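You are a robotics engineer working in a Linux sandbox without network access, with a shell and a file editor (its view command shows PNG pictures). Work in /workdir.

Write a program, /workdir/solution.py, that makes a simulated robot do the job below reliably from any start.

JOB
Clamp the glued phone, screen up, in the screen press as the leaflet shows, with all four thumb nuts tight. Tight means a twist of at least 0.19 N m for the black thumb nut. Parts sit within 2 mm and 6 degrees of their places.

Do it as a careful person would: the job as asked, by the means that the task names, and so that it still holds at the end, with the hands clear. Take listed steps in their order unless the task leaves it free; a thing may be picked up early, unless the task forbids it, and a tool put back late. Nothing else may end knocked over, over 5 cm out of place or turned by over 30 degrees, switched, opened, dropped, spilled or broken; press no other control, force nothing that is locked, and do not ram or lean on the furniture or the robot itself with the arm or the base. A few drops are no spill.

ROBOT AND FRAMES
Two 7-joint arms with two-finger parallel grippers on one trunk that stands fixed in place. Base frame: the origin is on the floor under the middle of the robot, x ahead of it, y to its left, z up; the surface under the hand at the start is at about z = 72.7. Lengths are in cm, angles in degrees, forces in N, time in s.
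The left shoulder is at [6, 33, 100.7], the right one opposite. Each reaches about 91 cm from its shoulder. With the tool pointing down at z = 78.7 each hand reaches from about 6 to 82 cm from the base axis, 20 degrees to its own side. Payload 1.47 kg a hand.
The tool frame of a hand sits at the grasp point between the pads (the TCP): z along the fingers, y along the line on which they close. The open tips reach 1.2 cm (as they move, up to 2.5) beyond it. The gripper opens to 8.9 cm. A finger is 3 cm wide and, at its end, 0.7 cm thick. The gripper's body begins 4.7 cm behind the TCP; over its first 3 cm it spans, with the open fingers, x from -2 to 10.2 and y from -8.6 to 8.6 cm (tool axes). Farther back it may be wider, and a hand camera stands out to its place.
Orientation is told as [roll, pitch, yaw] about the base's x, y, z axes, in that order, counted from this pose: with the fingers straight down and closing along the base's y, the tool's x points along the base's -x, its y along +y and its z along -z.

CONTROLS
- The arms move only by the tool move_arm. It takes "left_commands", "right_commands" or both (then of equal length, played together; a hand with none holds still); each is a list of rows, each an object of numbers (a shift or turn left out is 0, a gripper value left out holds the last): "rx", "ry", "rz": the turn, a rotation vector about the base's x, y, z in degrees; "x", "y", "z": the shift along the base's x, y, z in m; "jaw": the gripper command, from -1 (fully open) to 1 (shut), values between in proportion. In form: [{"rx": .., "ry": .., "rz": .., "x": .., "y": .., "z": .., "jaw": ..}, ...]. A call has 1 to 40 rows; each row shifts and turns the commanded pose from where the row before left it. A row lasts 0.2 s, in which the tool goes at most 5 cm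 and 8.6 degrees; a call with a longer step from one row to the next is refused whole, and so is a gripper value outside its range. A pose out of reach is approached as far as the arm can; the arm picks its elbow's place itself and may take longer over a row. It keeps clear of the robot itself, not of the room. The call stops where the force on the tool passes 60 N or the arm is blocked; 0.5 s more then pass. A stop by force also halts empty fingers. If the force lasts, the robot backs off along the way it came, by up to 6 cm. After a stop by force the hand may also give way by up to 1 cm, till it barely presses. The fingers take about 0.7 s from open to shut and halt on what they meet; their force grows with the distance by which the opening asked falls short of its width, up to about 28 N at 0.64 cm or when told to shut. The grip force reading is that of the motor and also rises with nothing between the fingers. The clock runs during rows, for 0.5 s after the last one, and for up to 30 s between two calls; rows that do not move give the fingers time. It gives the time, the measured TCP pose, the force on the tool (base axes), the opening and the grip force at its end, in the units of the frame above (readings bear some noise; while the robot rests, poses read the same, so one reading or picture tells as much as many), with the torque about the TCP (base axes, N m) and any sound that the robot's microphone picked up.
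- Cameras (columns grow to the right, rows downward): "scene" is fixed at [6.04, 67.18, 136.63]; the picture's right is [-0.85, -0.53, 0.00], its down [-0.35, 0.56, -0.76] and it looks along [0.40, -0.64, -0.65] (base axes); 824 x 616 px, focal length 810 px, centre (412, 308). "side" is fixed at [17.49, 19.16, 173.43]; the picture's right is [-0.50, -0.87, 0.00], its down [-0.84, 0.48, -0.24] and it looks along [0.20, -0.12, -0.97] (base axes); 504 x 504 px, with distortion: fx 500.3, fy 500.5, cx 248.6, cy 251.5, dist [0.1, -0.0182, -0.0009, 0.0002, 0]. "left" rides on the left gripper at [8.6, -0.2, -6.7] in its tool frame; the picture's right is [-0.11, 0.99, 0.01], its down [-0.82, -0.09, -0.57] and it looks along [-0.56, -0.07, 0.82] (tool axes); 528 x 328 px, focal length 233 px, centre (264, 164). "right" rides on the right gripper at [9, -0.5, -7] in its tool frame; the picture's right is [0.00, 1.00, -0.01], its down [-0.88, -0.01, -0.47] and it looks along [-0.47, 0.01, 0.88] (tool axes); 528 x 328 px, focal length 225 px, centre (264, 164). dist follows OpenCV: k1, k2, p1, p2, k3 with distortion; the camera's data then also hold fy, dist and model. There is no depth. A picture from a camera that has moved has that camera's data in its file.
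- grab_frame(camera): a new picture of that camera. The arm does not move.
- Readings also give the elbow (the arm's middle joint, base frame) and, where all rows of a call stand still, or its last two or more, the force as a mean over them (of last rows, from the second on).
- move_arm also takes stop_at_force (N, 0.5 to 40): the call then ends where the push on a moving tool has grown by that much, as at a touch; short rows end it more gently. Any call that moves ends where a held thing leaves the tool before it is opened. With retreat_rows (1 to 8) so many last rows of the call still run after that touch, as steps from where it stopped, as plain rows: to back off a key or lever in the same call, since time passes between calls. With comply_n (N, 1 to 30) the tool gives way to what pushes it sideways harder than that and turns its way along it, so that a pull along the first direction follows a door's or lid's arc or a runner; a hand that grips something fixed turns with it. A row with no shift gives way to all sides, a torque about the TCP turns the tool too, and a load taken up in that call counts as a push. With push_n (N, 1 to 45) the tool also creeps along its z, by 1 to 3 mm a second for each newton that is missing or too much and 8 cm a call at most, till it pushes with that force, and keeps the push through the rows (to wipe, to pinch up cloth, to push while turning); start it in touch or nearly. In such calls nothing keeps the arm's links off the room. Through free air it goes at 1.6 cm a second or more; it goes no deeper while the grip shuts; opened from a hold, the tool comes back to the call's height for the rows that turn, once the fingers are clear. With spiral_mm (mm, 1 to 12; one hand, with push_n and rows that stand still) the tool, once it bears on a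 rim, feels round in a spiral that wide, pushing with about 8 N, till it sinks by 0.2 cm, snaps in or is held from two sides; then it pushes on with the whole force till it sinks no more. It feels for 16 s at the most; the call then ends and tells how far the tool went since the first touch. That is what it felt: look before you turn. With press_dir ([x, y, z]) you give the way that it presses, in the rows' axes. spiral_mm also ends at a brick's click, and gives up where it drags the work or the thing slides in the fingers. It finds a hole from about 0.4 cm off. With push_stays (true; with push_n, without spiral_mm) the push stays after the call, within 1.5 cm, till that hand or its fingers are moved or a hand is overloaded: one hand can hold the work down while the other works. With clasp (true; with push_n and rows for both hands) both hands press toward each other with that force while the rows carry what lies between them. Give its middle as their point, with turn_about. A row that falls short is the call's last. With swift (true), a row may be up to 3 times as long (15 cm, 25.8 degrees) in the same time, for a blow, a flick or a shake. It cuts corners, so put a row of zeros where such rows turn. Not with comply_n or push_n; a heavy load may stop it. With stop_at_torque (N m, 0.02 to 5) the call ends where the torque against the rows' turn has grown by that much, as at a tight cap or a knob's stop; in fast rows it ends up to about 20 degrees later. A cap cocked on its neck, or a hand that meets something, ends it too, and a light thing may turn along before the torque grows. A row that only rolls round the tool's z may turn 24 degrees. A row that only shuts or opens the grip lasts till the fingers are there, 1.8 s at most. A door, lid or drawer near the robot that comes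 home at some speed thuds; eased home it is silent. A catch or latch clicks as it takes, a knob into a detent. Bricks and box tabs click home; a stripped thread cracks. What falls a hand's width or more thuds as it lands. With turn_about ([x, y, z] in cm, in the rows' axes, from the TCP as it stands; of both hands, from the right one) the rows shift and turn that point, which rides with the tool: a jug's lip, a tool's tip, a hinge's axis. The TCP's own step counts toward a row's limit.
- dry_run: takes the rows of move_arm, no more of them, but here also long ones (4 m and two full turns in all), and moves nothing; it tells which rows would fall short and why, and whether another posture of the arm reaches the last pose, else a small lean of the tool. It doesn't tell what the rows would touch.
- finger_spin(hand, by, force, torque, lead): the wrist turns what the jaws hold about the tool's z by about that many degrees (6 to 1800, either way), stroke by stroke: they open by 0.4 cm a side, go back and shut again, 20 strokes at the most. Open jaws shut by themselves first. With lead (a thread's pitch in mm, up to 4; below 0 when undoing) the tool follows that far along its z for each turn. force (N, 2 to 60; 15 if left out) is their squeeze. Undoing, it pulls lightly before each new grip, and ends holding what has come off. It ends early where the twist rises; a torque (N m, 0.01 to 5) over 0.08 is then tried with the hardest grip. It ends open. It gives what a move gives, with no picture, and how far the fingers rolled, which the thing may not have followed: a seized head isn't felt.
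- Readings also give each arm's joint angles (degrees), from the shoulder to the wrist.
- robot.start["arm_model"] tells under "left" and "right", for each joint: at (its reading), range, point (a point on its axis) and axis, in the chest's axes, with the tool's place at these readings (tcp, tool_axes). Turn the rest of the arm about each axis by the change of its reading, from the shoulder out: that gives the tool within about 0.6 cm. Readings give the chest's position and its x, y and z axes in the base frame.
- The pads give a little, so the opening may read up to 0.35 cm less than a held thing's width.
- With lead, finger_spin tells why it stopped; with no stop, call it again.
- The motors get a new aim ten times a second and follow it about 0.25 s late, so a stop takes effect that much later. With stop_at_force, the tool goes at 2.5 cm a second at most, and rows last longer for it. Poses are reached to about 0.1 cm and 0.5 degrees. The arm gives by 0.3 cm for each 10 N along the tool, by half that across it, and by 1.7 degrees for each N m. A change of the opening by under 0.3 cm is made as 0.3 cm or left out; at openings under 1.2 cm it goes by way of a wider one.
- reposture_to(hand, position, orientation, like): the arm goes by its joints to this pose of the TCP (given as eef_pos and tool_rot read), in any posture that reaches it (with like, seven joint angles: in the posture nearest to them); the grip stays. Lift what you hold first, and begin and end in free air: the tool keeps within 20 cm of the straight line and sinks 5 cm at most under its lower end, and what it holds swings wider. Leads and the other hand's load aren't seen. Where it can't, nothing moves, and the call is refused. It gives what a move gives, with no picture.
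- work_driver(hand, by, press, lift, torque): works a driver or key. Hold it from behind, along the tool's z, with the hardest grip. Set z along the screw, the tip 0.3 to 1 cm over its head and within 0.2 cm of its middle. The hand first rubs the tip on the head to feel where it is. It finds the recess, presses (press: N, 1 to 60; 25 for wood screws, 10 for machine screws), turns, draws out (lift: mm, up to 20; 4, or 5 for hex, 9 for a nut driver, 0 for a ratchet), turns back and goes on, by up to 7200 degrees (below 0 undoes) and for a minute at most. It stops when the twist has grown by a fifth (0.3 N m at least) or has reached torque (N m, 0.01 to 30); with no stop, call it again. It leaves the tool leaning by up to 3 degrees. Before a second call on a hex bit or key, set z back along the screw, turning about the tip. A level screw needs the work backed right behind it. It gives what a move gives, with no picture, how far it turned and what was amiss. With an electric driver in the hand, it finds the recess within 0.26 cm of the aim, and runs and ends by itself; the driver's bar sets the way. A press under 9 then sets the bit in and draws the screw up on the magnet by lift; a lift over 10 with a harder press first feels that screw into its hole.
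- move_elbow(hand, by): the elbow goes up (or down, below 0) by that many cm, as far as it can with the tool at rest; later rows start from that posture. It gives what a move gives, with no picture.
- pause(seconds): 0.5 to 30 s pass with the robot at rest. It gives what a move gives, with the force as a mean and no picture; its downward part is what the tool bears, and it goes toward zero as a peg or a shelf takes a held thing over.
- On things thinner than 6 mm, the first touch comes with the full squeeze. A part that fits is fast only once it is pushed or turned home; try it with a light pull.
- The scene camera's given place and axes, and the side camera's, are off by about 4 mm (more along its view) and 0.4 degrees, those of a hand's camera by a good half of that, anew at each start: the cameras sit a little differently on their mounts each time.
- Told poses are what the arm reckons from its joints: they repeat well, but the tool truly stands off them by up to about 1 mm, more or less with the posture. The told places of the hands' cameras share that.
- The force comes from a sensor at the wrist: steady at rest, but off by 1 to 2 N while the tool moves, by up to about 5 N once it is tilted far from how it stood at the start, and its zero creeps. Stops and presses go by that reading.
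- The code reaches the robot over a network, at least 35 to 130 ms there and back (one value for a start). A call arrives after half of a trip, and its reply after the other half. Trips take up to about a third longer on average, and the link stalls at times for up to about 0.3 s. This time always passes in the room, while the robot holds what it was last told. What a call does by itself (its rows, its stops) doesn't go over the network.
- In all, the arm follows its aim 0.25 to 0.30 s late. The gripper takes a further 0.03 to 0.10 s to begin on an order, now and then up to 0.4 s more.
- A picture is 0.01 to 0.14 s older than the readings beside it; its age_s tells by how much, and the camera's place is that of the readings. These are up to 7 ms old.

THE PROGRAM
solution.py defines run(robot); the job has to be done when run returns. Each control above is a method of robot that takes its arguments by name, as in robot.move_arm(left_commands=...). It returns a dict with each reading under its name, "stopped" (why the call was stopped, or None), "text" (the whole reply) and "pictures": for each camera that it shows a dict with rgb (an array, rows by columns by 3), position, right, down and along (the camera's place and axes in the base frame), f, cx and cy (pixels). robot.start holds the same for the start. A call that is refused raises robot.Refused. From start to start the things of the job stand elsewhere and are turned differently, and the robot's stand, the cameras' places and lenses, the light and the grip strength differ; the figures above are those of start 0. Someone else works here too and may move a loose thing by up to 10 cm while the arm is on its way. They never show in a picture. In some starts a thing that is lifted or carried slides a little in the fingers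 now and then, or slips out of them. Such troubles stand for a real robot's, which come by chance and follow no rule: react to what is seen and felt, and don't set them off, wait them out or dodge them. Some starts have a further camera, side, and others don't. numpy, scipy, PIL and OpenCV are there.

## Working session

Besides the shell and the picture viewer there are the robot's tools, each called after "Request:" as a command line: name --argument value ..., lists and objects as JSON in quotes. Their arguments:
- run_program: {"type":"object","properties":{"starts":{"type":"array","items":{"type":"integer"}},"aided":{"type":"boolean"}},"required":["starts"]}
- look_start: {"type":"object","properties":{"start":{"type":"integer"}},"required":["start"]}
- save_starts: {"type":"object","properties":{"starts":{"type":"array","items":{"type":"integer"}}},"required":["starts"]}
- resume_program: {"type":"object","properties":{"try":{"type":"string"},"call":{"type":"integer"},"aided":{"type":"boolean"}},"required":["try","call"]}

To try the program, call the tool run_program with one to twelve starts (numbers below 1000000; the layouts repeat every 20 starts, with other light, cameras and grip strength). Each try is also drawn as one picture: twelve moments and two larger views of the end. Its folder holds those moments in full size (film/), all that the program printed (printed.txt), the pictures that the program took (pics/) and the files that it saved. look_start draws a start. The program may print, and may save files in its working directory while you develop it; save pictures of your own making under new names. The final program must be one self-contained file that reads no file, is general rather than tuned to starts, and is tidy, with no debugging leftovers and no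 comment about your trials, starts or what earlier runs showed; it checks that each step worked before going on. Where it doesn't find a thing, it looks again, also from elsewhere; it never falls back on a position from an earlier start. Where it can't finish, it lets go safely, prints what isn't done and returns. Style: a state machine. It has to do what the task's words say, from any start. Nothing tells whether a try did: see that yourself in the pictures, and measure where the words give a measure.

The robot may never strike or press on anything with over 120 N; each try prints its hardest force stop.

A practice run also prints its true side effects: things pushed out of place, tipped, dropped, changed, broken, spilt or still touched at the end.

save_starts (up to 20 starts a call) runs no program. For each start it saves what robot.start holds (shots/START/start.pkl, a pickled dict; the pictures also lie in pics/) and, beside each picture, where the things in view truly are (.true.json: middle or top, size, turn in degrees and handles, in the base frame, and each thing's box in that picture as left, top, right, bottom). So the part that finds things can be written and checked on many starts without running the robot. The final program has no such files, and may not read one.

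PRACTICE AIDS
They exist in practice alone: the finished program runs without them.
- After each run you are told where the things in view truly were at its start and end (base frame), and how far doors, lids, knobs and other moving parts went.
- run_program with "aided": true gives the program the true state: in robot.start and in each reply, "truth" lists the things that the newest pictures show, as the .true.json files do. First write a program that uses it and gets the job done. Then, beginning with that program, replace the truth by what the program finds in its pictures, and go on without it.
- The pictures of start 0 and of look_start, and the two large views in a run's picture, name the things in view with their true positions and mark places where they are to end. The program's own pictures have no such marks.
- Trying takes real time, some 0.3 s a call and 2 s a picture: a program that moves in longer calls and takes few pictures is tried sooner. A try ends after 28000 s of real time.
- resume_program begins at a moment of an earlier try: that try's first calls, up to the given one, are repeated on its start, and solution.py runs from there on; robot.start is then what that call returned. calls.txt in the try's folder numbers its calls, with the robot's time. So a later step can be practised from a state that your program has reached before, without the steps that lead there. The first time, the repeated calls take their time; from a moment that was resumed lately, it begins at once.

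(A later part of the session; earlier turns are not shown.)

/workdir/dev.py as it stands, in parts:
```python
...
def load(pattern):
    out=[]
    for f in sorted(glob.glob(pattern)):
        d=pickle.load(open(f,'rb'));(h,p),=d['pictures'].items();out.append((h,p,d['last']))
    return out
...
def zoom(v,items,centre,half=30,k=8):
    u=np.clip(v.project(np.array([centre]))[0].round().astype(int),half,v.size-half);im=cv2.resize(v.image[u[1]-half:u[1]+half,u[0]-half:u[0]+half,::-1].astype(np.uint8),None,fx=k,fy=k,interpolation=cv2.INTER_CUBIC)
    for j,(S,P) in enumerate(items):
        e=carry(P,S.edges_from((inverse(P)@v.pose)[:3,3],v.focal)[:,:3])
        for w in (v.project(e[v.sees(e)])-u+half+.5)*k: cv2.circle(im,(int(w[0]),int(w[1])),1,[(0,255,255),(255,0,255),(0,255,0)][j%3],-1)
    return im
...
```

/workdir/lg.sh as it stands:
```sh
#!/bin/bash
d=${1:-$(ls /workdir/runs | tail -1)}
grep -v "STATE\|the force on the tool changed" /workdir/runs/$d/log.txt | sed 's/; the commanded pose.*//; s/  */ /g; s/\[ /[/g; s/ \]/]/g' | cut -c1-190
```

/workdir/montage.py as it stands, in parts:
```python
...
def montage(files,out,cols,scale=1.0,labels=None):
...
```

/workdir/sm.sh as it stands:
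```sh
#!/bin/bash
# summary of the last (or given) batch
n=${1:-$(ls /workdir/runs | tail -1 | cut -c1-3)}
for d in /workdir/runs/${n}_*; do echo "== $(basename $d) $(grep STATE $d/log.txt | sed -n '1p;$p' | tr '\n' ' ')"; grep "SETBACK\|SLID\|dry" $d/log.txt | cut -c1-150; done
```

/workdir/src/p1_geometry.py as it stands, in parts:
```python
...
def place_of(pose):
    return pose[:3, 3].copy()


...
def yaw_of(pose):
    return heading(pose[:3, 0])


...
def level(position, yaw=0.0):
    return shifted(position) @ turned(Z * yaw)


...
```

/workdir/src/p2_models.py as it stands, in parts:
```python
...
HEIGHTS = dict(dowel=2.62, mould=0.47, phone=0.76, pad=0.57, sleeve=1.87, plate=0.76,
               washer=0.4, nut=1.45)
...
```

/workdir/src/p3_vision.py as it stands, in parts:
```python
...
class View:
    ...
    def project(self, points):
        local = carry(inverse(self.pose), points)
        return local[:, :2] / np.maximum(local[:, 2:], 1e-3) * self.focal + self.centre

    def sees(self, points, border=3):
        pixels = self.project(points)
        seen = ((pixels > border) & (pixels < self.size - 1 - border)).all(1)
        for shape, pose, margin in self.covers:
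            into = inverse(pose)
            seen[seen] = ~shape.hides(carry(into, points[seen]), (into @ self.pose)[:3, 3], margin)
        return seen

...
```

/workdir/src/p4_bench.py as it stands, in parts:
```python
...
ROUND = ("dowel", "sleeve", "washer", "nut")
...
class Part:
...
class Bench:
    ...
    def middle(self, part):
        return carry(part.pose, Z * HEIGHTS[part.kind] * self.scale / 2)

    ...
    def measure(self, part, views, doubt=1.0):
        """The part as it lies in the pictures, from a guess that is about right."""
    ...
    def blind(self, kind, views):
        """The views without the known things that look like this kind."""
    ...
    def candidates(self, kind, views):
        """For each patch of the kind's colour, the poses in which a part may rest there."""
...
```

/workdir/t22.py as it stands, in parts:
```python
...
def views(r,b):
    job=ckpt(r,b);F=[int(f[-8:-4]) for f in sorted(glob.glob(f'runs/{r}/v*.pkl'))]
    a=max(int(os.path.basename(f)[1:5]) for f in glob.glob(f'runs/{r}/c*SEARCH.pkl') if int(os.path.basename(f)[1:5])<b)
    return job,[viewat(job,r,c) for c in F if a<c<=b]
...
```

Request:
run_program --starts '[120,121,124,125,128,130,132,133,134,136,138,139]'

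```text
start 120: the program ran to its end; ended at 1048 s after 567 calls; force stops 0; side effects: none; picture: runs/041_start120/film.png
truly, at the start (base frame, cm): brass dowel middle [40.8, 18.8, 74.8], turned 30.0 degrees; brass dowel middle [33.8, -16.8, 74.8], turned -158.0 degrees; blue mould middle [52.1, 14.2, 74.7], turned -86.0 degrees; glued phone middle [51.9, 22.0, 74.7], turned 90.0 degrees; foam pad middle [51.0, 30.6, 74.6], turned -90.0 degrees; clear pressure plate middle [54.8, -14.7, 75.7], turned 90.0 degrees; red stop sleeve middle [31.2, 4.5, 73.7], turned 5.0 degrees; white washer middle [41.9, -9.9, 74.5], turned 89.0 degrees; red stop sleeve middle [35.5, 20.7, 74.4], turned -158.0 degrees; white washer middle [41.9, -15.8, 74.5], turned 88.0 degrees; red stop sleeve middle [34.5, 37.0, 73.7], turned -9.0 degrees; white washer middle [41.8, -21.9, 74.5], turned -89.0 degrees; red stop sleeve middle [33.8, 28.3, 74.4], turned -11.0 degrees; white washer middle [41.8, -27.9, 74.5], turned -99.0 degrees; black thumb nut middle [33.8, -11.4, 74.2], turned -125.0 degrees; black thumb nut middle [46.8, -27.5, 74.2], turned 166.0 degrees
truly, at the end (base frame, cm): brass dowel middle [42.9, 0.5, 75.3], turned 30.0 degrees; brass dowel middle [56.8, 0.4, 75.3], turned -132.0 degrees; blue mould middle [49.9, 0.5, 75.2], turned -90.0 degrees; glued phone middle [50.0, 0.6, 75.7], turned -90.0 degrees; foam pad middle [49.9, 0.5, 76.4], turned -91.0 degrees; clear pressure plate middle [49.8, 0.6, 78.2], turned 90.0 degrees; red stop sleeve middle [44.2, -4.2, 75.8], turned -38.0 degrees; white washer middle [56.2, -1.2, 78.5], turned -134.0 degrees; red stop sleeve middle [55.4, -4.2, 75.8], turned 98.0 degrees; white washer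 middle [44.2, -4.0, 77.7], turned 159.0 degrees; red stop sleeve middle [55.5, 5.1, 75.8], turned -114.0 degrees; white washer middle [44.3, 5.1, 77.7], turned 28.0 degrees; red stop sleeve middle [44.2, 5.1, 75.8], turned -82.0 degrees; white washer middle [55.5, 5.1, 77.7], turned 22.0 degrees; black thumb nut middle [33.8, -11.4, 74.2], turned -125.0 degrees; black thumb nut middle [46.8, -27.5, 74.2], turned 166.0 degrees
check: the washer is not seen in its place
choose: no washer is within reach
choose: no washer is to be seen
choose: no washer is to be seen
choose: no washer is to be seen
Not done: 1 x washer to fit, 4 x nut to fit.

start 121: the program ran to its end; ended at 2204 s after 1172 calls; force stops 0; side effects: none; picture: runs/041_start121/film.png
truly, at the start (base frame, cm): brass dowel middle [52.6, -2.2, 75.9], turned 177.0 degrees; brass dowel middle [81.5, -1.7, 75.9], turned 37.0 degrees; blue mould middle [71.9, 8.3, 75.8], turned 93.0 degrees; glued phone middle [71.6, 17.1, 75.8], turned 82.0 degrees; foam pad middle [73.0, 25.0, 75.7], turned -95.0 degrees; clear pressure plate middle [71.8, -22.7, 76.9], turned -20.0 degrees; red stop sleeve middle [52.3, 17.2, 74.7], turned 146.0 degrees; white washer middle [60.7, -15.5, 75.6], turned 76.0 degrees; red stop sleeve middle [53.3, 21.1, 74.7], turned 20.0 degrees; white washer middle [60.1, -21.7, 75.6], turned -103.0 degrees; red stop sleeve middle [62.9, 16.2, 75.5], turned 178.0 degrees; white washer middle [59.6, -27.8, 75.6], turned -82.0 degrees; red stop sleeve middle [56.5, 29.2, 75.5], turned 133.0 degrees; white washer middle [59.2, -34.0, 75.6], turned 71.0 degrees; black thumb nut middle [56.3, -41.0, 74.5], turned 91.0 degrees; black thumb nut middle [52.0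, -13.6, 75.3], turned -36.0 degrees
truly, at the end (base frame, cm): brass dowel middle [62.3, -5.1, 76.4], turned 148.0 degrees; brass dowel middle [76.4, -6.3, 76.4], turned 53.0 degrees; blue mould middle [69.3, -5.7, 76.4], turned 85.0 degrees; glued phone middle [69.3, -5.6, 76.9], turned -95.0 degrees; foam pad middle [69.4, -5.7, 77.5], turned -95.0 degrees; clear pressure plate middle [69.4, -5.6, 79.4], turned -95.0 degrees; red stop sleeve middle [74.7, -10.9, 76.9], turned -117.0 degrees; white washer middle [63.9, -0.4, 78.9], turned 78.0 degrees; red stop sleeve middle [75.5, -1.4, 76.9], turned 34.0 degrees; white washer middle [63.2, -9.9, 78.9], turned -132.0 degrees; red stop sleeve middle [63.2, -9.9, 76.9], turned -162.0 degrees; white washer middle [74.7, -10.8, 78.9], turned -110.0 degrees; red stop sleeve middle [63.9, -0.4, 76.9], turned 47.0 degrees; white washer middle [75.5, -1.4, 78.9], turned 7.0 degrees; black thumb nut middle [75.4, -1.4, 79.8], turned -43.0 degrees; black thumb nut middle [74.6, -10.9, 79.8], turned -95.0 degrees
set_aside: stopped in row 9 (left hand): the held thing left the tool; the commanded pose is now the measured o
set_aside: the hand fell short
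pick: the phone did not come up
insert: the pad is not seen in the fingers
insert: the pad is not seen in the fingers
The phone is clamped.

start 124: the program ran to its end; ended at 987 s after 535 calls; force stops 0; side effects: none; picture: runs/041_start124/film.png
truly, at the start (base frame, cm): brass dowel middle [49.6, 29.7, 74.4], turned -69.0 degrees; brass dowel middle [67.5, -29.1, 74.4], turned -76.0 degrees; blue mould middle [64.9, 12.8, 74.2], turned -87.0 degrees; glued phone middle [67.1, 21.8, 74.2], turned 110.0 degrees; foam pad middle [63.6, 31.3, 74.1], turned -83.0 degrees; clear pressure plate middle [72.5, -16.4, 75.3], turned 16.0 degrees; red stop sleeve middle [77.2, 12.2, 74.0], turned -143.0 degrees; white washer middle [60.1, -10.9, 74.0], turned 76.0 degrees; red stop sleeve middle [50.3, 1.0, 74.0], turned -168.0 degrees; white washer middle [60.8, -17.1, 74.0], turned -86.0 degrees; red stop sleeve middle [47.5, 5.0, 73.2], turned -125.0 degrees; white washer middle [61.6, -23.1, 74.0], turned -80.0 degrees; red stop sleeve middle [47.7, 12.9, 74.0], turned -60.0 degrees; white washer middle [62.4, -29.2, 74.0], turned 88.0 degrees; black thumb nut middle [51.1, -4.0, 73.8], turned 83.0 degrees; black thumb nut middle [54.4, -33.4, 73.8], turned 86.0 degrees
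truly, at the end (base frame, cm): brass dowel middle [59.6, -0.3, 74.9], turned -115.0 degrees; brass dowel middle [73.7, 1.6, 74.9], turned 13.0 degrees; blue mould middle [66.7, 0.7, 74.8], turned -83.0 degrees; glued phone middle [66.7, 0.8, 75.3], turned -83.0 degrees; foam pad middle [66.7, 0.6, 76.0], turned -82.0 degrees; clear pressure plate middle [66.6, 0.7, 77.8], turned 97.0 degrees; red stop sleeve middle [71.8, 6.1, 75.4], turned 158.0 degrees; white washer middle [61.6, -4.7, 77.3], turned 60.0 degrees; red stop sleeve middle [61.6, -4.8, 75.4], turned 147.0 degrees; white washer middle [60.3, 4.6, 77.3], turned -146.0 degrees; red stop sleeve middle [73.0, -3.3, 75.4], turned -110.0 degrees; white washer middle [73.0, -3.3, 77.3], turned 0.0 degrees; red stop sleeve middle [60.4, 4.6, 75.4], turned -120.0 degrees; white washer middle [63.5, -7.6, 73.2], turned 80.0 degrees; black thumb nut middle [51.1, -4.0, 73.8], turned 83.0 degrees; black thumb nut middle [54.4, -33.4, 73.8], turned 86.0 degrees
insert: stopped in row 12 (right hand): the held thing left the tool; the commanded pose is now the measured
choose: no washer is to be seen
choose: no washer is to be seen
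choose: no washer is to be seen
choose: no washer is to be seen
Not done: 1 x washer to fit, 4 x nut to fit.

start 125: the program ran to its end; ended at 262 s after 142 calls; force stops 0; side effects: none; picture: runs/041_start125/film.png
truly, at the start (base frame, cm): brass dowel middle [73.5, -16.8, 72.5], turned 77.0 degrees; brass dowel middle [49.9, -7.8, 74.2], turned 165.0 degrees; blue mould middle [65.2, -4.9, 74.1], turned 73.0 degrees; glued phone middle [65.5, 4.0, 74.1], turned 88.0 degrees; foam pad middle [67.8, 12.1, 74.0], turned -103.0 degrees; clear pressure plate middle [60.5, -41.0, 74.8], turned 143.0 degrees; red stop sleeve middle [54.6, 4.0, 73.8], turned 102.0 degrees; white washer middle [50.5, -24.5, 73.9], turned -106.0 degrees; red stop sleeve middle [47.5, 12.3, 73.1], turned -72.0 degrees; white washer middle [49.2, -30.2, 73.9], turned 74.0 degrees; red stop sleeve middle [41.2, -14.8, 73.1], turned -43.0 degrees; white washer middle [47.8, -35.9, 73.9], turned -83.0 degrees; red stop sleeve middle [50.2, 20.8, 73.1], turned 96.0 degrees; white washer middle [46.5, -41.6, 73.9], turned 69.0 degrees; black thumb nut middle [60.7, -27.7, 73.6], turned 8.0 degrees; black thumb nut middle [37.2, -47.9, 72.9], turned 73.0 degrees
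truly, at the end (base frame, cm): brass dowel middle [53.0, -12.3, 75.5], turned 179.0 degrees; brass dowel middle [53.6, -14.7, 74.7], turned 135.0 degrees; blue mould middle [65.2, -4.9, 74.1], turned 73.0 degrees; glued phone middle [65.5, 4.0, 74.1], turned 88.0 degrees; foam pad middle [67.8, 12.1, 74.0], turned -103.0 degrees; clear pressure plate middle [60.5, -40.9, 74.8], turned 143.0 degrees; red stop sleeve middle [54.6, 4.0, 73.8], turned 102.0 degrees; white washer middle [50.5, -24.5, 73.9], turned -106.0 degrees; red stop sleeve middle [47.5, 12.3, 73.1], turned -72.0 degrees; white washer middle [49.2, -30.2, 73.9], turned 74.0 degrees; red stop sleeve middle [41.2, -14.8, 73.1], turned -43.0 degrees; white washer middle [47.8, -35.9, 73.9], turned -83.0 degrees; red stop sleeve middle [50.2, 20.8, 73.1], turned 96.0 degrees; white washer middle [46.5, -41.6, 73.9], turned 69.0 degrees; black thumb nut middle [60.7, -27.7, 73.6], turned 8.0 degrees; black thumb nut middle [37.2, -47.9, 72.9], turned 73.0 degrees
choose: the hand fell short
search: the hand fell short
search: the hand fell short
search: the hand fell short
Not done: 1 x dowel to fit, 1 x mould to fit, 1 x phone to fit, 1 x pad to fit, 4 x sleeve to fit, 1 x plate to fit, 4 x washer to fit, 4 x nut to fit.
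finish: the hand fell short

start 128: the program ran to its end; ended at 1650 s after 881 calls; force stops 0; side effects: none; picture: runs/041_start128/film.png
truly, at the start (base frame, cm): brass dowel middle [37.1, 14.5, 75.7], turned 151.0 degrees; brass dowel middle [33.0, -51.6, 74.1], turned 167.0 degrees; blue mould middle [52.3, -6.2, 75.6], turned 69.0 degrees; glued phone middle [54.0, 1.8, 75.6], turned 74.0 degrees; foam pad middle [53.8, 10.8, 75.5], turned -95.0 degrees; clear pressure plate middle [53.6, -41.5, 76.4], turned 143.0 degrees; red stop sleeve middle [35.3, 18.6, 74.6], turned 69.0 degrees; white washer middle [41.9, -27.8, 75.4], turned 83.0 degrees; red stop sleeve middle [57.4, 17.1, 74.6], turned -140.0 degrees; white washer middle [41.4, -33.6, 75.4], turned 88.0 degrees; red stop sleeve middle [43.4, 7.3, 75.4], turned 73.0 degrees; white washer middle [40.9, -39.4, 75.4], turned -92.0 degrees; red stop sleeve middle [33.7, 5.9, 74.6], turned 123.0 degrees; white washer middle [40.4, -45.2, 75.4], turned 67.0 degrees; black thumb nut middle [36.4, -31.9, 75.3], turned 130.0 degrees; black thumb nut middle [29.1, -46.8, 74.4], turned 112.0 degrees
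truly, at the end (base frame, cm): brass dowel middle [43.8, -17.6, 76.2], turned 130.0 degrees; brass dowel middle [57.2, -18.8, 76.2], turned -31.0 degrees; blue mould middle [50.5, -18.1, 76.1], turned 85.0 degrees; glued phone middle [50.5, -18.1, 76.6], turned -96.0 degrees; foam pad middle [50.4, -18.2, 77.3], turned -95.0 degrees; clear pressure plate middle [50.5, -18.1, 79.0], turned 85.0 degrees; red stop sleeve middle [44.6, -22.1, 76.7], turned 108.0 degrees; white washer middle [44.7, -22.1, 78.5], turned 77.0 degrees; red stop sleeve middle [55.5, -23.2, 76.7], turned -141.0 degrees; white washer middle [55.5, -23.2, 78.5], turned 40.0 degrees; red stop sleeve middle [56.4, -14.1, 76.7], turned 176.0 degrees; white washer middle [45.5, -13.1, 78.5], turned -124.0 degrees; red stop sleeve middle [45.5, -13.1, 76.7], turned 152.0 degrees; white washer middle [56.3, -14.2, 78.5], turned 167.0 degrees; black thumb nut middle [45.5, -13.2, 79.4], turned 165.0 degrees; black thumb nut middle [56.4, -14.2, 79.4], turned -147.0 degrees
The phone is clamped.

start 130: the program ran to its end; ended at 1736 s after 905 calls; force stops 0; side effects: none; picture: runs/041_start130/film.png
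truly, at the start (base frame, cm): brass dowel middle [44.4, -16.5, 73.7], turned -32.0 degrees; brass dowel middle [51.0, -46.6, 73.7], turned 5.0 degrees; blue mould middle [64.1, 2.3, 74.3], turned 95.0 degrees; glued phone middle [65.3, 10.6, 74.3], turned 85.0 degrees; foam pad middle [61.9, 20.1, 74.2], turned -87.0 degrees; clear pressure plate middle [66.1, -41.7, 74.6], turned 145.0 degrees; red stop sleeve middle [76.2, 12.5, 73.2], turned -92.0 degrees; white washer middle [55.7, -20.5, 74.2], turned -89.0 degrees; red stop sleeve middle [46.3, 19.7, 74.1], turned -141.0 degrees; white washer middle [55.9, -26.3, 74.2], turned -104.0 degrees; red stop sleeve middle [43.9, -4.3, 73.4], turned 60.0 degrees; white washer middle [56.3, -32.3, 74.2], turned 94.0 degrees; red stop sleeve middle [43.8, 11.4, 73.4], turned -103.0 degrees; white washer middle [56.7, -38.2, 74.2], turned -71.0 degrees; black thumb nut middle [60.9, -24.6, 73.9], turned 126.0 degrees; black thumb nut middle [44.6, -22.1, 73.1], turned 158.0 degrees
truly, at the end (base frame, cm): brass dowel middle [55.9, -10.0, 75.0], turned 13.0 degrees; brass dowel middle [69.6, -9.3, 75.0], turned 80.0 degrees; blue mould middle [62.8, -9.7, 74.9], turned 93.0 degrees; glued phone middle [62.8, -9.7, 75.4], turned -87.0 degrees; foam pad middle [62.8, -9.7, 76.1], turned -87.0 degrees; clear pressure plate middle [62.8, -9.6, 77.8], turned 93.0 degrees; red stop sleeve middle [68.6, -14.0, 75.5], turned 116.0 degrees; red stop sleeve middle [68.1, -4.8, 75.5], turned 83.0 degrees; white washer middle [68.5, -13.9, 77.3], turned -120.0 degrees; red stop sleeve middle [57.0, -5.3, 75.5], turned 117.0 degrees; white washer middle [57.0, -5.3, 77.3], turned 63.0 degrees; red stop sleeve middle [57.5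, -14.6, 75.5], turned -63.0 degrees; white washer middle [68.1, -4.8, 77.3], turned 18.0 degrees; black thumb nut middle [56.9, -5.4, 78.2], turned 155.0 degrees; black thumb nut middle [68.5, -14.0, 78.2], turned 171.0 degrees; black thumb nut middle [57.4, -14.5, 78.2], turned 121.0 degrees
choose: no pad is within reach
pick: the sleeve is not where it was seen
choose: no nut is to be seen
choose: no nut is to be seen
choose: no nut is to be seen
choose: no nut is to be seen
The phone is clamped.

start 132: the program ran to its end; ended at 1614 s after 860 calls; force stops 0; side effects: none; picture: runs/041_start132/film.png
truly, at the start (base frame, cm): brass dowel middle [72.7, -2.2, 74.0], turned 8.0 degrees; brass dowel middle [52.9, -43.3, 74.0], turned 132.0 degrees; blue mould middle [59.1, 7.3, 74.6], turned 109.0 degrees; glued phone middle [56.3, 14.8, 74.6], turned 99.0 degrees; foam pad middle [55.2, 22.6, 74.5], turned -79.0 degrees; clear pressure plate middle [70.9, -24.9, 75.5], turned -156.0 degrees; red stop sleeve middle [36.8, 14.6, 73.7], turned 151.0 degrees; white washer middle [54.6, -17.1, 74.4], turned 117.0 degrees; red stop sleeve middle [38.8, 4.8, 73.7], turned -44.0 degrees; white washer middle [55.6, -22.7, 74.4], turned -98.0 degrees; red stop sleeve middle [42.4, 27.1, 73.7], turned -106.0 degrees; white washer middle [56.7, -28.3, 74.4], turned 110.0 degrees; red stop sleeve middle [48.4, 4.0, 74.4], turned -153.0 degrees; white washer middle [57.8, -34.0, 74.4], turned 115.0 degrees; black thumb nut middle [54.3, -38.1, 74.2], turned -163.0 degrees; black thumb nut middle [45.9, -7.5, 74.2], turned 56.0 degrees
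truly, at the end (base frame, cm): brass dowel middle [66.5, -4.4, 75.2], turned -23.0 degrees; brass dowel middle [53.4, -7.0, 75.2], turned -135.0 degrees; blue mould middle [60.0, -5.6, 75.2], turned 101.0 degrees; glued phone middle [59.9, -5.6, 75.6], turned -79.0 degrees; foam pad middle [60.0, -5.7, 76.3], turned -79.0 degrees; clear pressure plate middle [60.0, -5.6, 78.0], turned -79.0 degrees; red stop sleeve middle [66.2, -9.1, 75.7], turned -147.0 degrees; white washer middle [66.2, -9.0, 77.5], turned 169.0 degrees; red stop sleeve middle [53.9, -2.4, 75.7], turned -93.0 degrees; white washer middle [64.5, -0.3, 77.5], turned -96.0 degrees; red stop sleeve middle [64.5, -0.3, 75.7], turned 178.0 degrees; white washer middle [55.6, -11.1, 77.5], turned 139.0 degrees; red stop sleeve middle [55.6, -11.0, 75.7], turned -94.0 degrees; white washer middle [53.9, -2.3, 77.5], turned -156.0 degrees; black thumb nut middle [64.4, -0.3, 78.4], turned 69.0 degrees; black thumb nut middle [66.1, -9.0, 78.4], turned -166.0 degrees
The phone is clamped.

start 133: the program ran to its end; ended at 1645 s after 853 calls; force stops 0; side effects: none; picture: runs/041_start133/film.png
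truly, at the start (base frame, cm): brass dowel middle [38.6, -8.7, 75.6], turned -147.0 degrees; brass dowel middle [34.6, -41.7, 74.8], turned 166.0 degrees; blue mould middle [52.7, 3.6, 75.4], turned 77.0 degrees; glued phone middle [53.6, 12.9, 75.4], turned -113.0 degrees; foam pad middle [56.0, 22.5, 75.3], turned -98.0 degrees; clear pressure plate middle [49.4, -35.0, 76.1], turned 110.0 degrees; red stop sleeve middle [65.7, -7.4, 74.3], turned 74.0 degrees; white washer middle [41.5, -17.0, 75.2], turned -117.0 degrees; red stop sleeve middle [43.5, 23.4, 75.2], turned 73.0 degrees; white washer middle [40.7, -23.0, 75.2], turned 60.0 degrees; red stop sleeve middle [39.4, 16.2, 75.2], turned -155.0 degrees; white washer middle [39.9, -29.2, 75.2], turned 83.0 degrees; red stop sleeve middle [34.6, 9.4, 74.4], turned 126.0 degrees; white washer middle [38.9, -35.2, 75.2], turned -107.0 degrees; black thumb nut middle [51.2, -17.6, 75.0], turned 115.0 degrees; black thumb nut middle [29.8, -35.1, 75.0], turned -99.0 degrees
truly, at the end (base frame, cm): brass dowel middle [43.4, -6.8, 76.1], turned -139.0 degrees; brass dowel middle [57.5, -7.9, 76.1], turned -129.0 degrees; blue mould middle [50.5, -7.3, 76.0], turned 85.0 degrees; glued phone middle [50.4, -7.3, 76.5], turned -95.0 degrees; foam pad middle [50.4, -7.4, 77.2], turned -95.0 degrees; clear pressure plate middle [50.5, -7.4, 79.0], turned 85.0 degrees; red stop sleeve middle [55.8, -12.6, 76.6], turned -180.0 degrees; white washer middle [56.5, -3.1, 78.5], turned -114.0 degrees; red stop sleeve middle [44.4, -11.6, 76.6], turned -74.0 degrees; white washer middle [45.1, -2.1, 78.5], turned 122.0 degrees; red stop sleeve middle [45.2, -2.2, 76.6], turned 133.0 degrees; white washer middle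 [44.5, -11.6, 78.5], turned 177.0 degrees; red stop sleeve middle [56.6, -3.2, 76.6], turned 67.0 degrees; white washer middle [55.8, -12.5, 78.5], turned -165.0 degrees; black thumb nut middle [55.7, -12.5, 79.4], turned 136.0 degrees; black thumb nut middle [44.4, -11.6, 79.4], turned 13.0 degrees
pick: the sleeve is not where it was seen
The phone is clamped.

start 134: the program ran to its end; ended at 1773 s after 913 calls; force stops 0; side effects: none; picture: runs/041_start134/film.png
truly, at the start (base frame, cm): brass dowel middle [53.9, 25.7, 75.5], turned -18.0 degrees; brass dowel middle [52.0, 12.7, 75.5], turned -84.0 degrees; blue mould middle [68.0, 12.0, 75.4], turned 76.0 degrees; glued phone middle [72.0, 20.3, 75.4], turned -96.0 degrees; foam pad middle [71.9, 28.5, 75.3], turned -104.0 degrees; clear pressure plate middle [62.8, -19.7, 76.4], turned 55.0 degrees; red stop sleeve middle [47.3, 10.5, 74.4], turned -38.0 degrees; white washer middle [54.4, -7.6, 75.2], turned -108.0 degrees; red stop sleeve middle [60.8, 20.8, 75.2], turned 167.0 degrees; white washer middle [53.1, -13.4, 75.2], turned -89.0 degrees; red stop sleeve middle [56.9, 13.9, 75.2], turned 71.0 degrees; white washer middle [51.7, -18.9, 75.2], turned 56.0 degrees; red stop sleeve middle [57.7, 27.7, 75.2], turned -66.0 degrees; white washer middle [50.4, -24.6, 75.2], turned -108.0 degrees; black thumb nut middle [49.2, -10.5, 75.0], turned 46.0 degrees; black thumb nut middle [47.4, 4.7, 74.3], turned 134.0 degrees
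truly, at the end (base frame, cm): brass dowel middle [70.6, -1.6, 76.1], turned -5.0 degrees; brass dowel middle [57.8, 2.5, 76.0], turned -131.0 degrees; blue mould middle [64.2, 0.5, 76.0], turned 72.0 degrees; glued phone middle [64.2, 0.6, 76.4], turned -107.0 degrees; foam pad middle [64.2, 0.5, 77.1], turned -108.0 degrees; clear pressure plate middle [64.1, 0.5, 78.8], turned 72.0 degrees; red stop sleeve middle [57.6, -2.1, 76.5], turned -123.0 degrees; white washer middle [57.6, -2.2, 78.3], turned -129.0 degrees; red stop sleeve middle [60.3, 6.4, 76.5], turned 73.0 degrees; white washer middle [70.7, 3.1, 78.3], turned -38.0 degrees; red stop sleeve middle [70.7, 3.1, 76.5], turned 96.0 degrees; white washer middle [60.4, 6.4, 78.3], turned 37.0 degrees; red stop sleeve middle [68.0, -5.4, 76.5], turned 153.0 degrees; white washer middle [67.9, -5.4, 78.3], turned -142.0 degrees; black thumb nut middle [60.4, 6.5, 79.2], turned -147.0 degrees; black thumb nut middle [70.7, 3.2, 79.2], turned 5.0 degrees
The phone is clamped.

start 136: the program ran to its end; ended at 1630 s after 881 calls; force stops 0; side effects: none; picture: runs/041_start136/film.png
truly, at the start (base frame, cm): brass dowel middle [31.8, 21.9, 74.3], turned 141.0 degrees; brass dowel middle [32.7, 17.7, 74.3], turned 60.0 degrees; blue mould middle [47.2, 14.3, 74.2], turned -94.0 degrees; glued phone middle [47.8, 23.2, 74.2], turned 88.0 degrees; foam pad middle [49.1, 31.2, 74.1], turned -92.0 degrees; clear pressure plate middle [49.1, -20.4, 75.0], turned -100.0 degrees; red stop sleeve middle [43.7, 38.2, 73.2], turned 138.0 degrees; white washer middle [39.3, -8.3, 74.0], turned -80.0 degrees; red stop sleeve middle [35.6, 33.0, 74.0], turned -151.0 degrees; white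 washer middle [39.3, -14.2, 74.0], turned 74.0 degrees; red stop sleeve middle [36.7, 21.0, 74.0], turned 50.0 degrees; white washer middle [39.1, -20.1, 74.0], turned 76.0 degrees; red stop sleeve middle [37.9, 31.2, 74.0], turned 166.0 degrees; white washer middle [38.9, -26.0, 74.0], turned -82.0 degrees; black thumb nut middle [29.7, -0.2, 73.1], turned 163.0 degrees; black thumb nut middle [34.0, -10.4, 73.8], turned -153.0 degrees
truly, at the end (base frame, cm): blue mould middle [47.3, 1.6, 74.8], turned -92.0 degrees; glued phone middle [47.4, 1.7, 75.2], turned -92.0 degrees; foam pad middle [47.2, 1.6, 75.9], turned -92.0 degrees; clear pressure plate middle [47.3, 1.7, 77.6], turned -92.0 degrees; red stop sleeve middle [52.6, -3.1, 75.3], turned 19.0 degrees; white washer middle [41.6, -2.6, 77.2], turned -116.0 degrees; red stop sleeve middle [42.0, 6.5, 75.3], turned 121.0 degrees; white washer middle [52.7, -3.1, 77.2], turned 5.0 degrees; red stop sleeve middle [52.9, 6.1, 75.3], turned 33.0 degrees; white washer middle [53.0, 6.0, 77.2], turned 20.0 degrees; red stop sleeve middle [41.6, -2.6, 75.3], turned 110.0 degrees; white washer middle [42.0, 6.4, 77.2], turned 52.0 degrees; black thumb nut middle [41.9, 6.4, 78.1], turned -99.0 degrees; black thumb nut middle [41.6, -2.7, 78.1], turned -58.0 degrees; black thumb nut middle [52.6, -3.1, 78.1], turned 167.0 degrees; black thumb nut middle [52.9, 6.0, 78.1], turned -153.0 degrees
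pick: the sleeve is not where it was seen
The phone is clamped.

start 138: the program ran to its end; ended at 1485 s after 749 calls; force stops 0; side effects: none; picture: runs/041_start138/film.png
truly, at the start (base frame, cm): brass dowel middle [54.6, -22.8, 75.9], turned -17.0 degrees; brass dowel middle [36.1, 1.1, 75.9], turned -136.0 degrees; blue mould middle [48.9, 5.6, 75.7], turned 66.0 degrees; glued phone middle [51.5, 13.2, 75.7], turned -108.0 degrees; foam pad middle [52.5, 23.2, 75.6], turned -97.0 degrees; clear pressure plate middle [48.7, -37.8, 76.3], turned 148.0 degrees; red stop sleeve middle [55.5, -17.3, 75.5], turned -37.0 degrees; white washer middle [38.4, -17.3, 75.5], turned 96.0 degrees; red stop sleeve middle [30.8, 8.4, 74.7], turned 19.0 degrees; white washer middle [37.7, -23.4, 75.5], turned -113.0 degrees; red stop sleeve middle [59.9, 0.9, 75.5], turned 150.0 degrees; white washer middle [37.0, -29.5, 75.5], turned 106.0 degrees; red stop sleeve middle [41.7, 29.6, 74.7], turned -67.0 degrees; white washer middle [36.2, -35.7, 75.5], turned 78.0 degrees; black thumb nut middle [30.6, -26.7, 75.3], turned -87.0 degrees; black thumb nut middle [36.7, -40.4, 75.3], turned 3.0 degrees
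truly, at the end (base frame, cm): brass dowel middle [54.8, -8.7, 76.4], turned 28.0 degrees; brass dowel middle [40.5, -6.8, 76.4], turned -143.0 degrees; blue mould middle [47.7, -7.7, 76.3], turned 82.0 degrees; glued phone middle [47.7, -7.8, 76.8], turned -98.0 degrees; foam pad middle [47.7, -7.8, 77.5], turned -98.0 degrees; clear pressure plate middle [47.6, -7.8, 79.4], turned 82.0 degrees; red stop sleeve middle [52.8, -13.3, 76.9], turned -30.0 degrees; white washer middle [41.4, -11.7, 78.9], turned 105.0 degrees; red stop sleeve middle [41.3, -11.7, 76.9], turned -29.0 degrees; white washer middle [42.6, -2.2, 78.9], turned -53.0 degrees; red stop sleeve middle [54.1, -3.7, 76.9], turned 105.0 degrees; white washer middle [54.1, -3.7, 78.9], turned 119.0 degrees; red stop sleeve middle [42.6, -2.2, 76.9], turned -165.0 degrees; white washer middle [52.7, -13.2, 78.9], turned 75.0 degrees; black thumb nut middle [42.6, -2.2, 79.8], turned 156.0 degrees; black thumb nut middle [52.8, -13.3, 79.8], turned -173.0 degrees
choose: no nut is to be seen
choose: no nut is to be seen
choose: no nut is to be seen
choose: no nut is to be seen
Not done: 1 x nut to fit.

start 139: the program ran to its end; ended at 843 s after 442 calls; force stops 0; side effects: none; picture: runs/041_start139/film.png
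truly, at the start (base frame, cm): brass dowel middle [57.9, -16.2, 74.1], turned -137.0 degrees; brass dowel middle [52.7, -29.3, 73.3], turned -30.0 degrees; blue mould middle [69.3, 2.6, 73.9], turned -69.0 degrees; glued phone middle [66.3, 9.7, 73.9], turned 105.0 degrees; foam pad middle [65.7, 18.6, 73.8], turned -82.0 degrees; clear pressure plate middle [73.6, -36.6, 74.6], turned -165.0 degrees; red stop sleeve middle [53.4, -7.7, 73.7], turned 91.0 degrees; white washer middle [62.7, -22.0, 73.7], turned -88.0 degrees; red stop sleeve middle [47.7, 8.4, 73.0], turned -154.0 degrees; white washer middle [63.5, -27.9, 73.7], turned 103.0 degrees; red stop sleeve middle [51.5, 1.2, 73.7], turned 14.0 degrees; white washer middle [64.4, -33.7, 73.7], turned 85.0 degrees; red stop sleeve middle [53.5, 19.0, 73.7], turned 156.0 degrees; white washer middle [65.3, -39.6, 73.7], turned -98.0 degrees; black thumb nut middle [50.3, -13.0, 72.8], turned 179.0 degrees; black thumb nut middle [56.1, -11.6, 73.5], turned -70.0 degrees
truly, at the end (base frame, cm): brass dowel middle [75.8, -9.8, 74.6], turned -61.0 degrees; brass dowel middle [62.2, -11.7, 74.6], turned -17.0 degrees; blue mould middle [69.0, -10.8, 74.5], turned -82.0 degrees; glued phone middle [69.0, -10.8, 75.0], turned -82.0 degrees; foam pad middle [69.0, -10.8, 75.7], turned -82.0 degrees; clear pressure plate middle [73.6, -36.6, 74.6], turned -165.0 degrees; red stop sleeve middle [64.2, -16.1, 75.1], turned 165.0 degrees; white washer middle [62.7, -22.0, 73.8], turned -88.0 degrees; red stop sleeve middle [75.1, -14.5, 75.1], turned -74.0 degrees; white washer middle [63.5, -27.9, 73.8], turned 103.0 degrees; red stop sleeve middle [62.9, -7.1, 75.1], turned 75.0 degrees; white washer middle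 [64.4, -33.7, 73.7], turned 85.0 degrees; red stop sleeve middle [53.6, 19.0, 73.7], turned 156.0 degrees; white washer middle [65.3, -39.6, 73.7], turned -98.0 degrees; black thumb nut middle [50.3, -13.0, 72.8], turned 179.0 degrees; black thumb nut middle [56.1, -11.6, 73.5], turned -70.0 degrees
insert: the pad is not seen in the fingers
insert: the pad is not seen in the fingers
choose: no sleeve is to be seen
choose: no sleeve is to be seen
choose: no sleeve is to be seen
choose: no sleeve is to be seen
Not done: 1 x sleeve to fit, 1 x plate to fit, 4 x washer to fit, 4 x nut to fit.
```

```bash
cd /workdir; ./sm.sh 041; ./lg.sh 041_start125 | tail -14
```

```text
== 041_start120 [0] STATE SURVEY 0.0 03:56:13 [564] STATE FINISH 1028.7 04:28:28 
[424] SETBACK the washer is not seen in its place 
[504] SETBACK no washer is within reach 
[524] SETBACK no washer is to be seen 
[544] SETBACK no washer is to be seen 
[564] SETBACK no washer is to be seen 
== 041_start121 [0] STATE SURVEY 0.0 03:55:35 [1169] STATE FINISH 2195.1 05:21:36 
[194] SETBACK stopped in row 9 (left hand): the held thing left the tool; the commanded pose is now the measured one 
[228] SLID 4.044
[229] SETBACK the hand fell short 
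[264] SETBACK the phone did not come up 
[346] SETBACK the pad is not seen in the fingers 
[352] SETBACK the pad is not seen in the fingers 
== 041_start124 [0] STATE SURVEY 0.0 03:54:32 [532] STATE FINISH 968.0 04:22:26 
[401] SETBACK stopped in row 12 (right hand): the held thing left the tool; the commanded pose is now the measured one 
[469] SETBACK no washer is to be seen 
[491] SETBACK no washer is to be seen 
[512] SETBACK no washer is to be seen 
[532] SETBACK no washer is to be seen 
== 041_start125 [0] STATE SURVEY 0.0 03:55:28 [139] STATE FINISH 259.1 04:01:15 
[130] SETBACK the hand fell short 
[133] SETBACK the hand fell short 
[136] SETBACK the hand fell short 
[139] SETBACK the hand fell short 
[142] SETBACK the hand fell short 
== 041_start128 [0] STATE SURVEY 0.0 03:55:34 [878] STATE FINISH 1641.2 04:53:32 
[437] SLID 9.947
== 041_start130 [0] STATE SURVEY 0.0 03:56:25 [902] STATE FINISH 1726.7 04:47:04 
[189] SETBACK no pad is within reach 
[305] SETBACK the sleeve is not where it was seen 
[670] SETBACK no nut is to be seen 
[691] SETBACK no nut is to be seen 
[769] SETBACK no nut is to be seen 
[790] SETBACK no nut is to be seen 
== 041_start132 [0] STATE SURVEY 0.0 03:54:35 [857] STATE FINISH 1604.4 04:52:47 
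== 041_start133 [0] STATE SURVEY 0.0 03:55:19 [850] STATE FINISH 1636.8 04:52:56 
[256] SETBACK the sleeve is not where it was seen 
== 041_start134 [0] STATE SURVEY 0.0 03:56:23 [910] STATE FINISH 1764.0 05:03:54 
== 041_start136 [0] STATE SURVEY 0.0 03:56:07 [877] STATE FINISH 1621.4 05:08:18 
[262] SETBACK the sleeve is not where it was seen 
== 041_start138 [0] STATE SURVEY 0.0 03:54:48 [746] STATE FINISH 1469.4 04:47:06 
[682] SETBACK no nut is to be seen 
[705] SETBACK no nut is to be seen 
[725] SETBACK no nut is to be seen 
[746] SETBACK no nut is to be seen 
== 041_start139 [0] STATE SURVEY 0.0 03:54:32 [439] STATE FINISH 825.2 04:16:12 
[227] SETBACK the pad is not seen in the fingers 
[230] SETBACK the pad is not seen in the fingers 
[376] SETBACK no sleeve is to be seen 
[397] SETBACK no sleeve is to be seen 
[417] SETBACK no sleeve is to be seen 
[439] SETBACK no sleeve is to be seen 
[122] press [0.01 -0.07 0.] [-0.19 -0.14 -0.24] 0.93 678
[125] held [0.06 0. 0.05] [-0.08 -0.06 -0.15] 0.912 [0.13 -0.01 0.07] [0.01 1.21 -0.07] 0.849
[125] press [0.02 -0.01 0.] [-0.27 -0.17 0.03] 0.904 1165
[127] put down [-0.05 0.04 0.15]
[130] short [42.62 -32.26 98.14] [38. -44. 106.] [2.32 22.23 5.01] [175.3 10.3 -170.7 123.9 175.2 -44.5 -167.4]
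[130] SETBACK the hand fell short 
[133] short [42.05 -33.72 99.2] [38. -44. 106.] [3.17 19.4 4.49] [174.1 9.4 -172.1 121.2 175.7 -49.1 -171.]
[133] SETBACK the hand fell short 
[136] short [41.76 -34.4 99.66] [38. -44. 106.] [3.79 18.18 4.38] [173.5 9. -172.3 120. 175.4 -51.1 -172.1]
[136] SETBACK the hand fell short 
[139] short [41.19 -35.91 100.69] [38. -44. 106.] [4.19 15.09 3.58] [172.1 7.7 -173.8 117. 176. -55.7 -176.1]
[139] SETBACK the hand fell short 
[142] short [41.12 -35.93 100.84] [38. -44. 106.] [4.32 14.78 3.89] [171.9 7.6 -173.4 116.6 175.7 -56.3 -175.6]
[142] SETBACK the hand fell short 
```

```bash
cd /workdir && ./lg.sh 041_start120 | awk '/MOVE washer/,0' | grep -v "stock nut\|tuck\|^.*press " | head -64; ls runs/041_start120/v04[012]*
```

```text
[371] MOVE washer right 2.113 relays 0 [41.99 -15.84 74.34] yaw/lean [150. 0. 225. 0.] seat 1
[373] seen [-0.01 -0.05 0.] 0.0 [0.95 0.45] [0. -0. 0.] 0.562
[375] seen [0.01 -0. 0.] 0.0 [0.91 0.41] [0.02 -0. 0.] 0.451
[377] down [-0.03 0.01 -0.05] False
[378] grip -0.046 27.8 [0.3 0. 0.2]
[381] held [-0.03 -0. 0.01] [-0.02 0.18 -0.] 0.934 [-0.22 -0.01 0.19] [-0.04 -0.62 0.01] 0.958
[384] held [-0.03 -0.01 0.01] [-0.07 0.2 -0.] 0.936 [-0.15 -0.01 0.14] [-0.08 -0.12 0.01] 0.94
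[386] entry [-0.04 -0.03 1.07] [-0.49 0.08 0.] depth 1.966 [0.4 0.1 0.2] 701.0
[387] sunk [0.04 0.08 0.09] [-0.28 0. -0.] depth 1.966 [-1.4 -0.3 4.5] 704.1
[391] check washer [-0.1 -0.09 0.] [-0.17 -0.03 -0.] 0.746 708.7
[392] MOVE washer right 2.162 relays 0 [42.01 -9.9 74.34] yaw/lean [270. 0. 210. 0.] seat 2
[394] seen [-0.1 0.01 0.] 0.0 [0.85 0.62] [-0. 0.01 0.] 0.603
[396] seen [-0.01 0.02 0.] 0.0 [0.89 0.63] [-0. -0.01 0.] 0.816
[398] down [0.04 0.07 0.13] False
[399] grip 0.034 27.1 [0.1 0. 0.5]
[402] held [0.02 -0.02 0.04] [-0.1 -0.12 0.] 0.949 [-0.08 -0.02 0.14] [-0.18 -1.39 0.01] 0.941
[405] held [0.03 0. 0.05] [-0.05 -0. 0.] 0.963 [-0.06 -0. 0.15] [-0.09 -1.35 0.] 0.969
[414] stop: stopped in row 2 (right hand): the held thing left the tool
[414] entry [-0.03 0.02 2.51] [0.05 -0.09 0.] depth 1.966 [0.3 0.1 -0.1] 743.1
[416] spiral [-0.48 -0.21 -0.14] [0.04 -0.67 -0.] depth 1.966 [2. -1.9 10.7] 762.0
[420] check washer [-0.23 -0.17 0.] [-0.22 0.16 -0.] 0.514 766.7
[422] check washer [0.64 -0.04 0.] [-0.34 0.08 0.] 0.529 768.6
[424] check washer [0.32 -0.26 0.] [0.11 -0.06 -0.] 0.63 770.3
[424] SETBACK the washer is not seen in its place 
[444] again [0.02 -0. 0.] 0.024 0.822 0
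[444] stock washer [41.91 -21.89 74.34] t0 q0.88 [41.85 -27.86 74.34] t0 q0.77
[444] stock washer [41.92 -21.88 74.52] t13 q0.95 [41.85 -27.89 74.35] t12 q0.89 [56.27 -1.11 78.36] t90 q0.88
[447] MOVE washer right 1.978 relays 0 [41.92 -21.88 74.52] yaw/lean [103. -3. 225. 10.] seat 3
[450] seen [-0.07 0.02 -0.38] 8.4 [0.87 0.55] [-0. 0.01 -0.02] 0.605
[452] seen [0.02 -0.09 0.2] 0.0 [0.91 0.47] [0. 0. 0.] 0.524
[454] down [-0.09 0.06 0.02] False
[455] grip -0.006 28.0 [0.2 0.3 0.3]
[459] held [-0.04 -0.03 -0.03] [0.01 -0.2 -0.01] 0.912 [-0.19 -0.03 0.11] [0.05 -2.46 0.01] 0.922
[462] held [-0.03 -0.03 -0.02] [0. -0.16 -0.01] 0.926 [-0.17 -0.03 0.11] [0.03 -2.29 -0.01] 0.941
[471] entry [-0.03 0.05 1.19] [0.07 0.21 -0.] depth 1.656 [0.1 0.2 0.4] 858.8
[472] sunk [0.02 -0. -0.01] [-0.35 0.08 -0.47] depth 1.656 [-0.6 -1.1 4.4] 862.0
[476] check washer [-0.11 0.09 0.] [0.06 -0.2 0.] 0.891 866.7
[477] MOVE washer right 2.62 relays 0 [41.85 -27.89 74.35] yaw/lean [101. -12. 225. 0.] seat 0
[480] seen [-0.05 0.07 -0.21] 6.996 [0.9 0.57] [0.01 -0.12 0.2] 0.654
[482] seen [0.01 -0.13 0.2] 0.0 [0.91 0.46] [-0. -0. 0.] 0.506
[484] down [0.01 0.02 -0.04] False
[485] grip -0.126 21.9 [0.2 0.3 0.3]
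[489] held [-0.04 -0.01 -0.02] [-0.03 0.11 -0.] 0.945 [-0.16 -0.02 0.09] [-0.05 -0.48 0.01] 0.954
[492] held [-0.01 -0. 0.01] [-0. 0.09 -0.] 0.935 [-0.08 -0.01 0.08] [-0. -0.13 0.] 0.941
[499] entry [-0.02 -0.05 0.93] [0.07 0.07 -0.] depth 1.656 [0.2 0.1 0.4] 904.5
[500] sunk [0.02 0.01 0.06] [0.07 -0.07 -0.1] depth 1.656 [0. -1. 5.1] 907.5
[504] check washer [-0.01 0.03 0.] [-0.27 0.28 -0.] 0.88 912.1
[504] SETBACK no washer is within reach 
[524] again [0.08 -0. 0.] 0.015 0.826 0
[524] stock washer
[524] stock washer
[524] SETBACK no washer is to be seen 
[544] again [0.06 0. 0.] 0.016 0.74 0
[544] stock washer
[544] stock washer
[544] SETBACK no washer is to be seen 
[564] again [0.09 -0.01 0.] -0.017 0.75 0
[564] stock washer
[564] stock washer
[564] SETBACK no washer is to be seen 
runs/041_start120/v0402.pkl
runs/041_start120/v0405.pkl
runs/041_start120/v0415.pkl
runs/041_start120/v0420.pkl
runs/041_start120/v0422.pkl
runs/041_start120/v0424.pkl
runs/041_start120/v0428.pkl
```

```bash
cd /workdir && for s in 124 130 138 139; do echo == $s; ./lg.sh 041_start$s | grep -E "SETBACK|stock $( [ $s = 124 ] && echo washer || ([ $s = 139 ] && echo sleeve || echo nut))|MOVE (nut)|bench" | cut -c1-170; done; cat > t42.py <<'E'
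from t22 import *
import sys
CASES=eval(sys.argv[1])
ims=[];L=[]
for r,b,k,c in CASES:
    job,V=views(r,b);B=job.bench;c=np.array(c)
    W=sorted([v for v in V if (np.abs(v.project(c[None])[0]-v.centre)<v.centre).all()],key=lambda v:np.linalg.norm(place_of(v.pose)-c))
    g=Part(k,level(c-Z*HEIGHTS[k]/2*B.scale,yaw_of(B.kit)));m=B.measure(g,B.blind(k,W[:3]))
    print(r,k,len(V),len(W),[bool(v.sees(c[None])[0]) for v in W],np.array(m.detail),m.quality,B.middle(m), 'cand',min(np.linalg.norm((place_of(x[0])-c)[:2]) for x in B.candidates(k,B.blind(k,V))))
    for v in (W+W[:1]*4)[:4]: ims.append(zoom(v,[],c,half=30 if k in ROUND else 100,k=4 if k in ROUND else 1.2));L.append(r[9:]+k)
montage(ims,'tmp/m.png',4,1.0,L)
E
python - <<'E'
import json,glob
for s in (10,18):
    T={}
    for f in glob.glob(f'/workdir/shots/{s}/pics/*.true.json'):
        for t in json.load(open(f))['things']:
            if 'nut' in t['name']: T[tuple(t['centre'])]=t
    print(s,list(T))
E
```

```text
== 124
[24] bench [66.69 0.49 74.48] 7.235 1.015
[64] stock washer [62.42 -29.26 73.96] t0 q0.87 [60.84 -17.09 73.96] t0 q0.86 [61.64 -23.17 73.96] t0 q0.79 [60.1 -10.91 73.96] t0 q0.78
[401] SETBACK stopped in row 12 (right hand): the held thing left the tool
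[421] stock washer [61.63 -23.18 73.96] t0 q0.91 [60.85 -17.1 73.96] t0 q0.83
[421] stock washer [61.63 -23.18 73.96] t6 q0.94 [60.85 -17.1 73.96] t0 q0.83
[469] SETBACK no washer is to be seen 
[491] stock washer
[491] stock washer
[491] SETBACK no washer is to be seen 
[512] stock washer
[512] stock washer
[512] SETBACK no washer is to be seen 
[532] stock washer
[532] stock washer
[532] SETBACK no washer is to be seen 
== 130
[24] bench [63.08 -9.49 73.88] 3.49 1.01
[67] stock nut [45.35 -32.22 73.1] t0 q0.97 [44.83 -22.19 73.1] t0 q0.95
[189] SETBACK no pad is within reach 
[210] stock nut [45.31 -32.19 73.1] t0 q1.00 [44.79 -22.17 73.1] t0 q0.97
[305] SETBACK the sleeve is not where it was seen 
[327] stock nut [45.33 -32.2 73.1] t0 q1.00 [44.82 -22.17 73.1] t0 q0.97
[542] MOVE nut right 0.466 relays 0 [45.33 -32.2 73.1] yaw/lean [184. 0. 198. 0.] seat 1
[609] MOVE nut right 0.833 relays 0 [44.82 -22.17 73.1] yaw/lean [184. 0. 198. 0.] seat 2
[670] SETBACK no nut is to be seen 
[691] stock nut
[691] stock nut
[691] SETBACK no nut is to be seen 
[711] stock nut [61.07 -24.61 73.85] t0 q1.00
[711] stock nut [61.07 -24.61 73.85] t0 q1.00
[712] MOVE nut right 1.003 relays 0 [61.07 -24.61 73.85] yaw/lean [184. 0. 213. 0.] seat 3
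[769] SETBACK no nut is to be seen 
[790] stock nut
[790] stock nut
[790] SETBACK no nut is to be seen 
[810] stock nut
[810] stock nut [46.23 -42.03 73.1] t0 q0.99
[811] MOVE nut right 1.289 relays 0 [46.23 -42.03 73.1] yaw/lean [173. 0. 198. 0.] seat 0
== 138
[24] bench [48.24 -7.61 75.81] -6.382 1.031
[65] stock nut [30.67 -26.75 75.23] t0 q1.00 [36.85 -40.52 75.23] t0 q1.00 [56.12 -27.52 75.23] t0 q0.92
[469] MOVE nut right 0.122 relays 0 [36.85 -40.52 75.23] yaw/lean [174. 0. 203. 0.] seat 2
[543] MOVE nut right 0.639 relays 0 [30.67 -26.75 75.23] yaw/lean [129. 0. 218. 0.] seat 3
[611] MOVE nut right 0.748 relays 0 [56.12 -27.52 75.23] yaw/lean [174. 0. 218. 0.] seat 0
[682] SETBACK no nut is to be seen 
[705] stock nut
[705] stock nut
[705] SETBACK no nut is to be seen 
[725] stock nut
[725] stock nut
[725] SETBACK no nut is to be seen 
[746] stock nut
[746] stock nut
[746] SETBACK no nut is to be seen 
== 139
[24] bench [69.32 -10.78 73.76] 8.066 0.995
[67] stock sleeve [53.54 -7.69 73.63] t0 q0.94 [51.65 1.23 73.63] t0 q0.94 [47.81 8.39 72.89] t0 q0.83
[227] SETBACK the pad is not seen in the fingers 
[230] SETBACK the pad is not seen in the fingers 
[254] stock sleeve [51.68 1.23 73.63] t0 q0.92 [53.6 -7.67 73.63] t0 q0.88 [47.85 8.41 72.89] t0 q0.70
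[376] SETBACK no sleeve is to be seen 
[397] stock sleeve
[397] stock sleeve
[397] SETBACK no sleeve is to be seen 
[417] stock sleeve
[417] stock sleeve
[417] SETBACK no sleeve is to be seen 
[439] stock sleeve
[439] stock sleeve
[439] SETBACK no sleeve is to be seen 
10 [(60.9, -24.6, 73.9), (44.6, -22.1, 73.1)]
18 [(30.6, -26.7, 75.3), (36.7, -40.4, 75.3)]
```

```bash
cd /workdir && grep -h "stock nut" runs/036_start118/log.txt | head -1; python t42.py "[('041_start130',67,'nut',[61.07,-24.61,73.85]),('041_start130',67,'nut',[46.23,-42.03,73.1]),('041_start139',67,'sleeve',[53.6,19.05,73.63]),('041_start124',421,'washer',[63.5,-7.6,73.2])]"
```

```text
[67] stock nut [ 55.96 -27.55  75.18] t0 q0.90 [ 30.65 -26.74  75.18] t0 q0.84 [ 36.76 -40.51  75.18] t0 q0.80 [ 25.53 -37.64  74.66] t22 q0.59
041_start130 nut 8 6 [True, True, False, True, True, True] [1.   0.76] 0.9973425015658786 [ 61.07 -24.65  73.85] cand 16.490296170642946
041_start130 nut 8 2 [True, True] [0.98 0.72] 0.9613123816981328 [ 46.24 -42.01  73.1 ] cand 2.864784654879345
041_start139 sleeve 8 4 [True, True, True, False] [0.95 0.71] 0.8975883081622678 [53.69 19.   73.63] cand 12.248224601706157
041_start124 washer 8 8 [True, True, True, True, True, True, True, True] [0.91 0.51] 0.6062599439112244 [63.53 -7.59 73.17] cand 3.4931043329233087
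```

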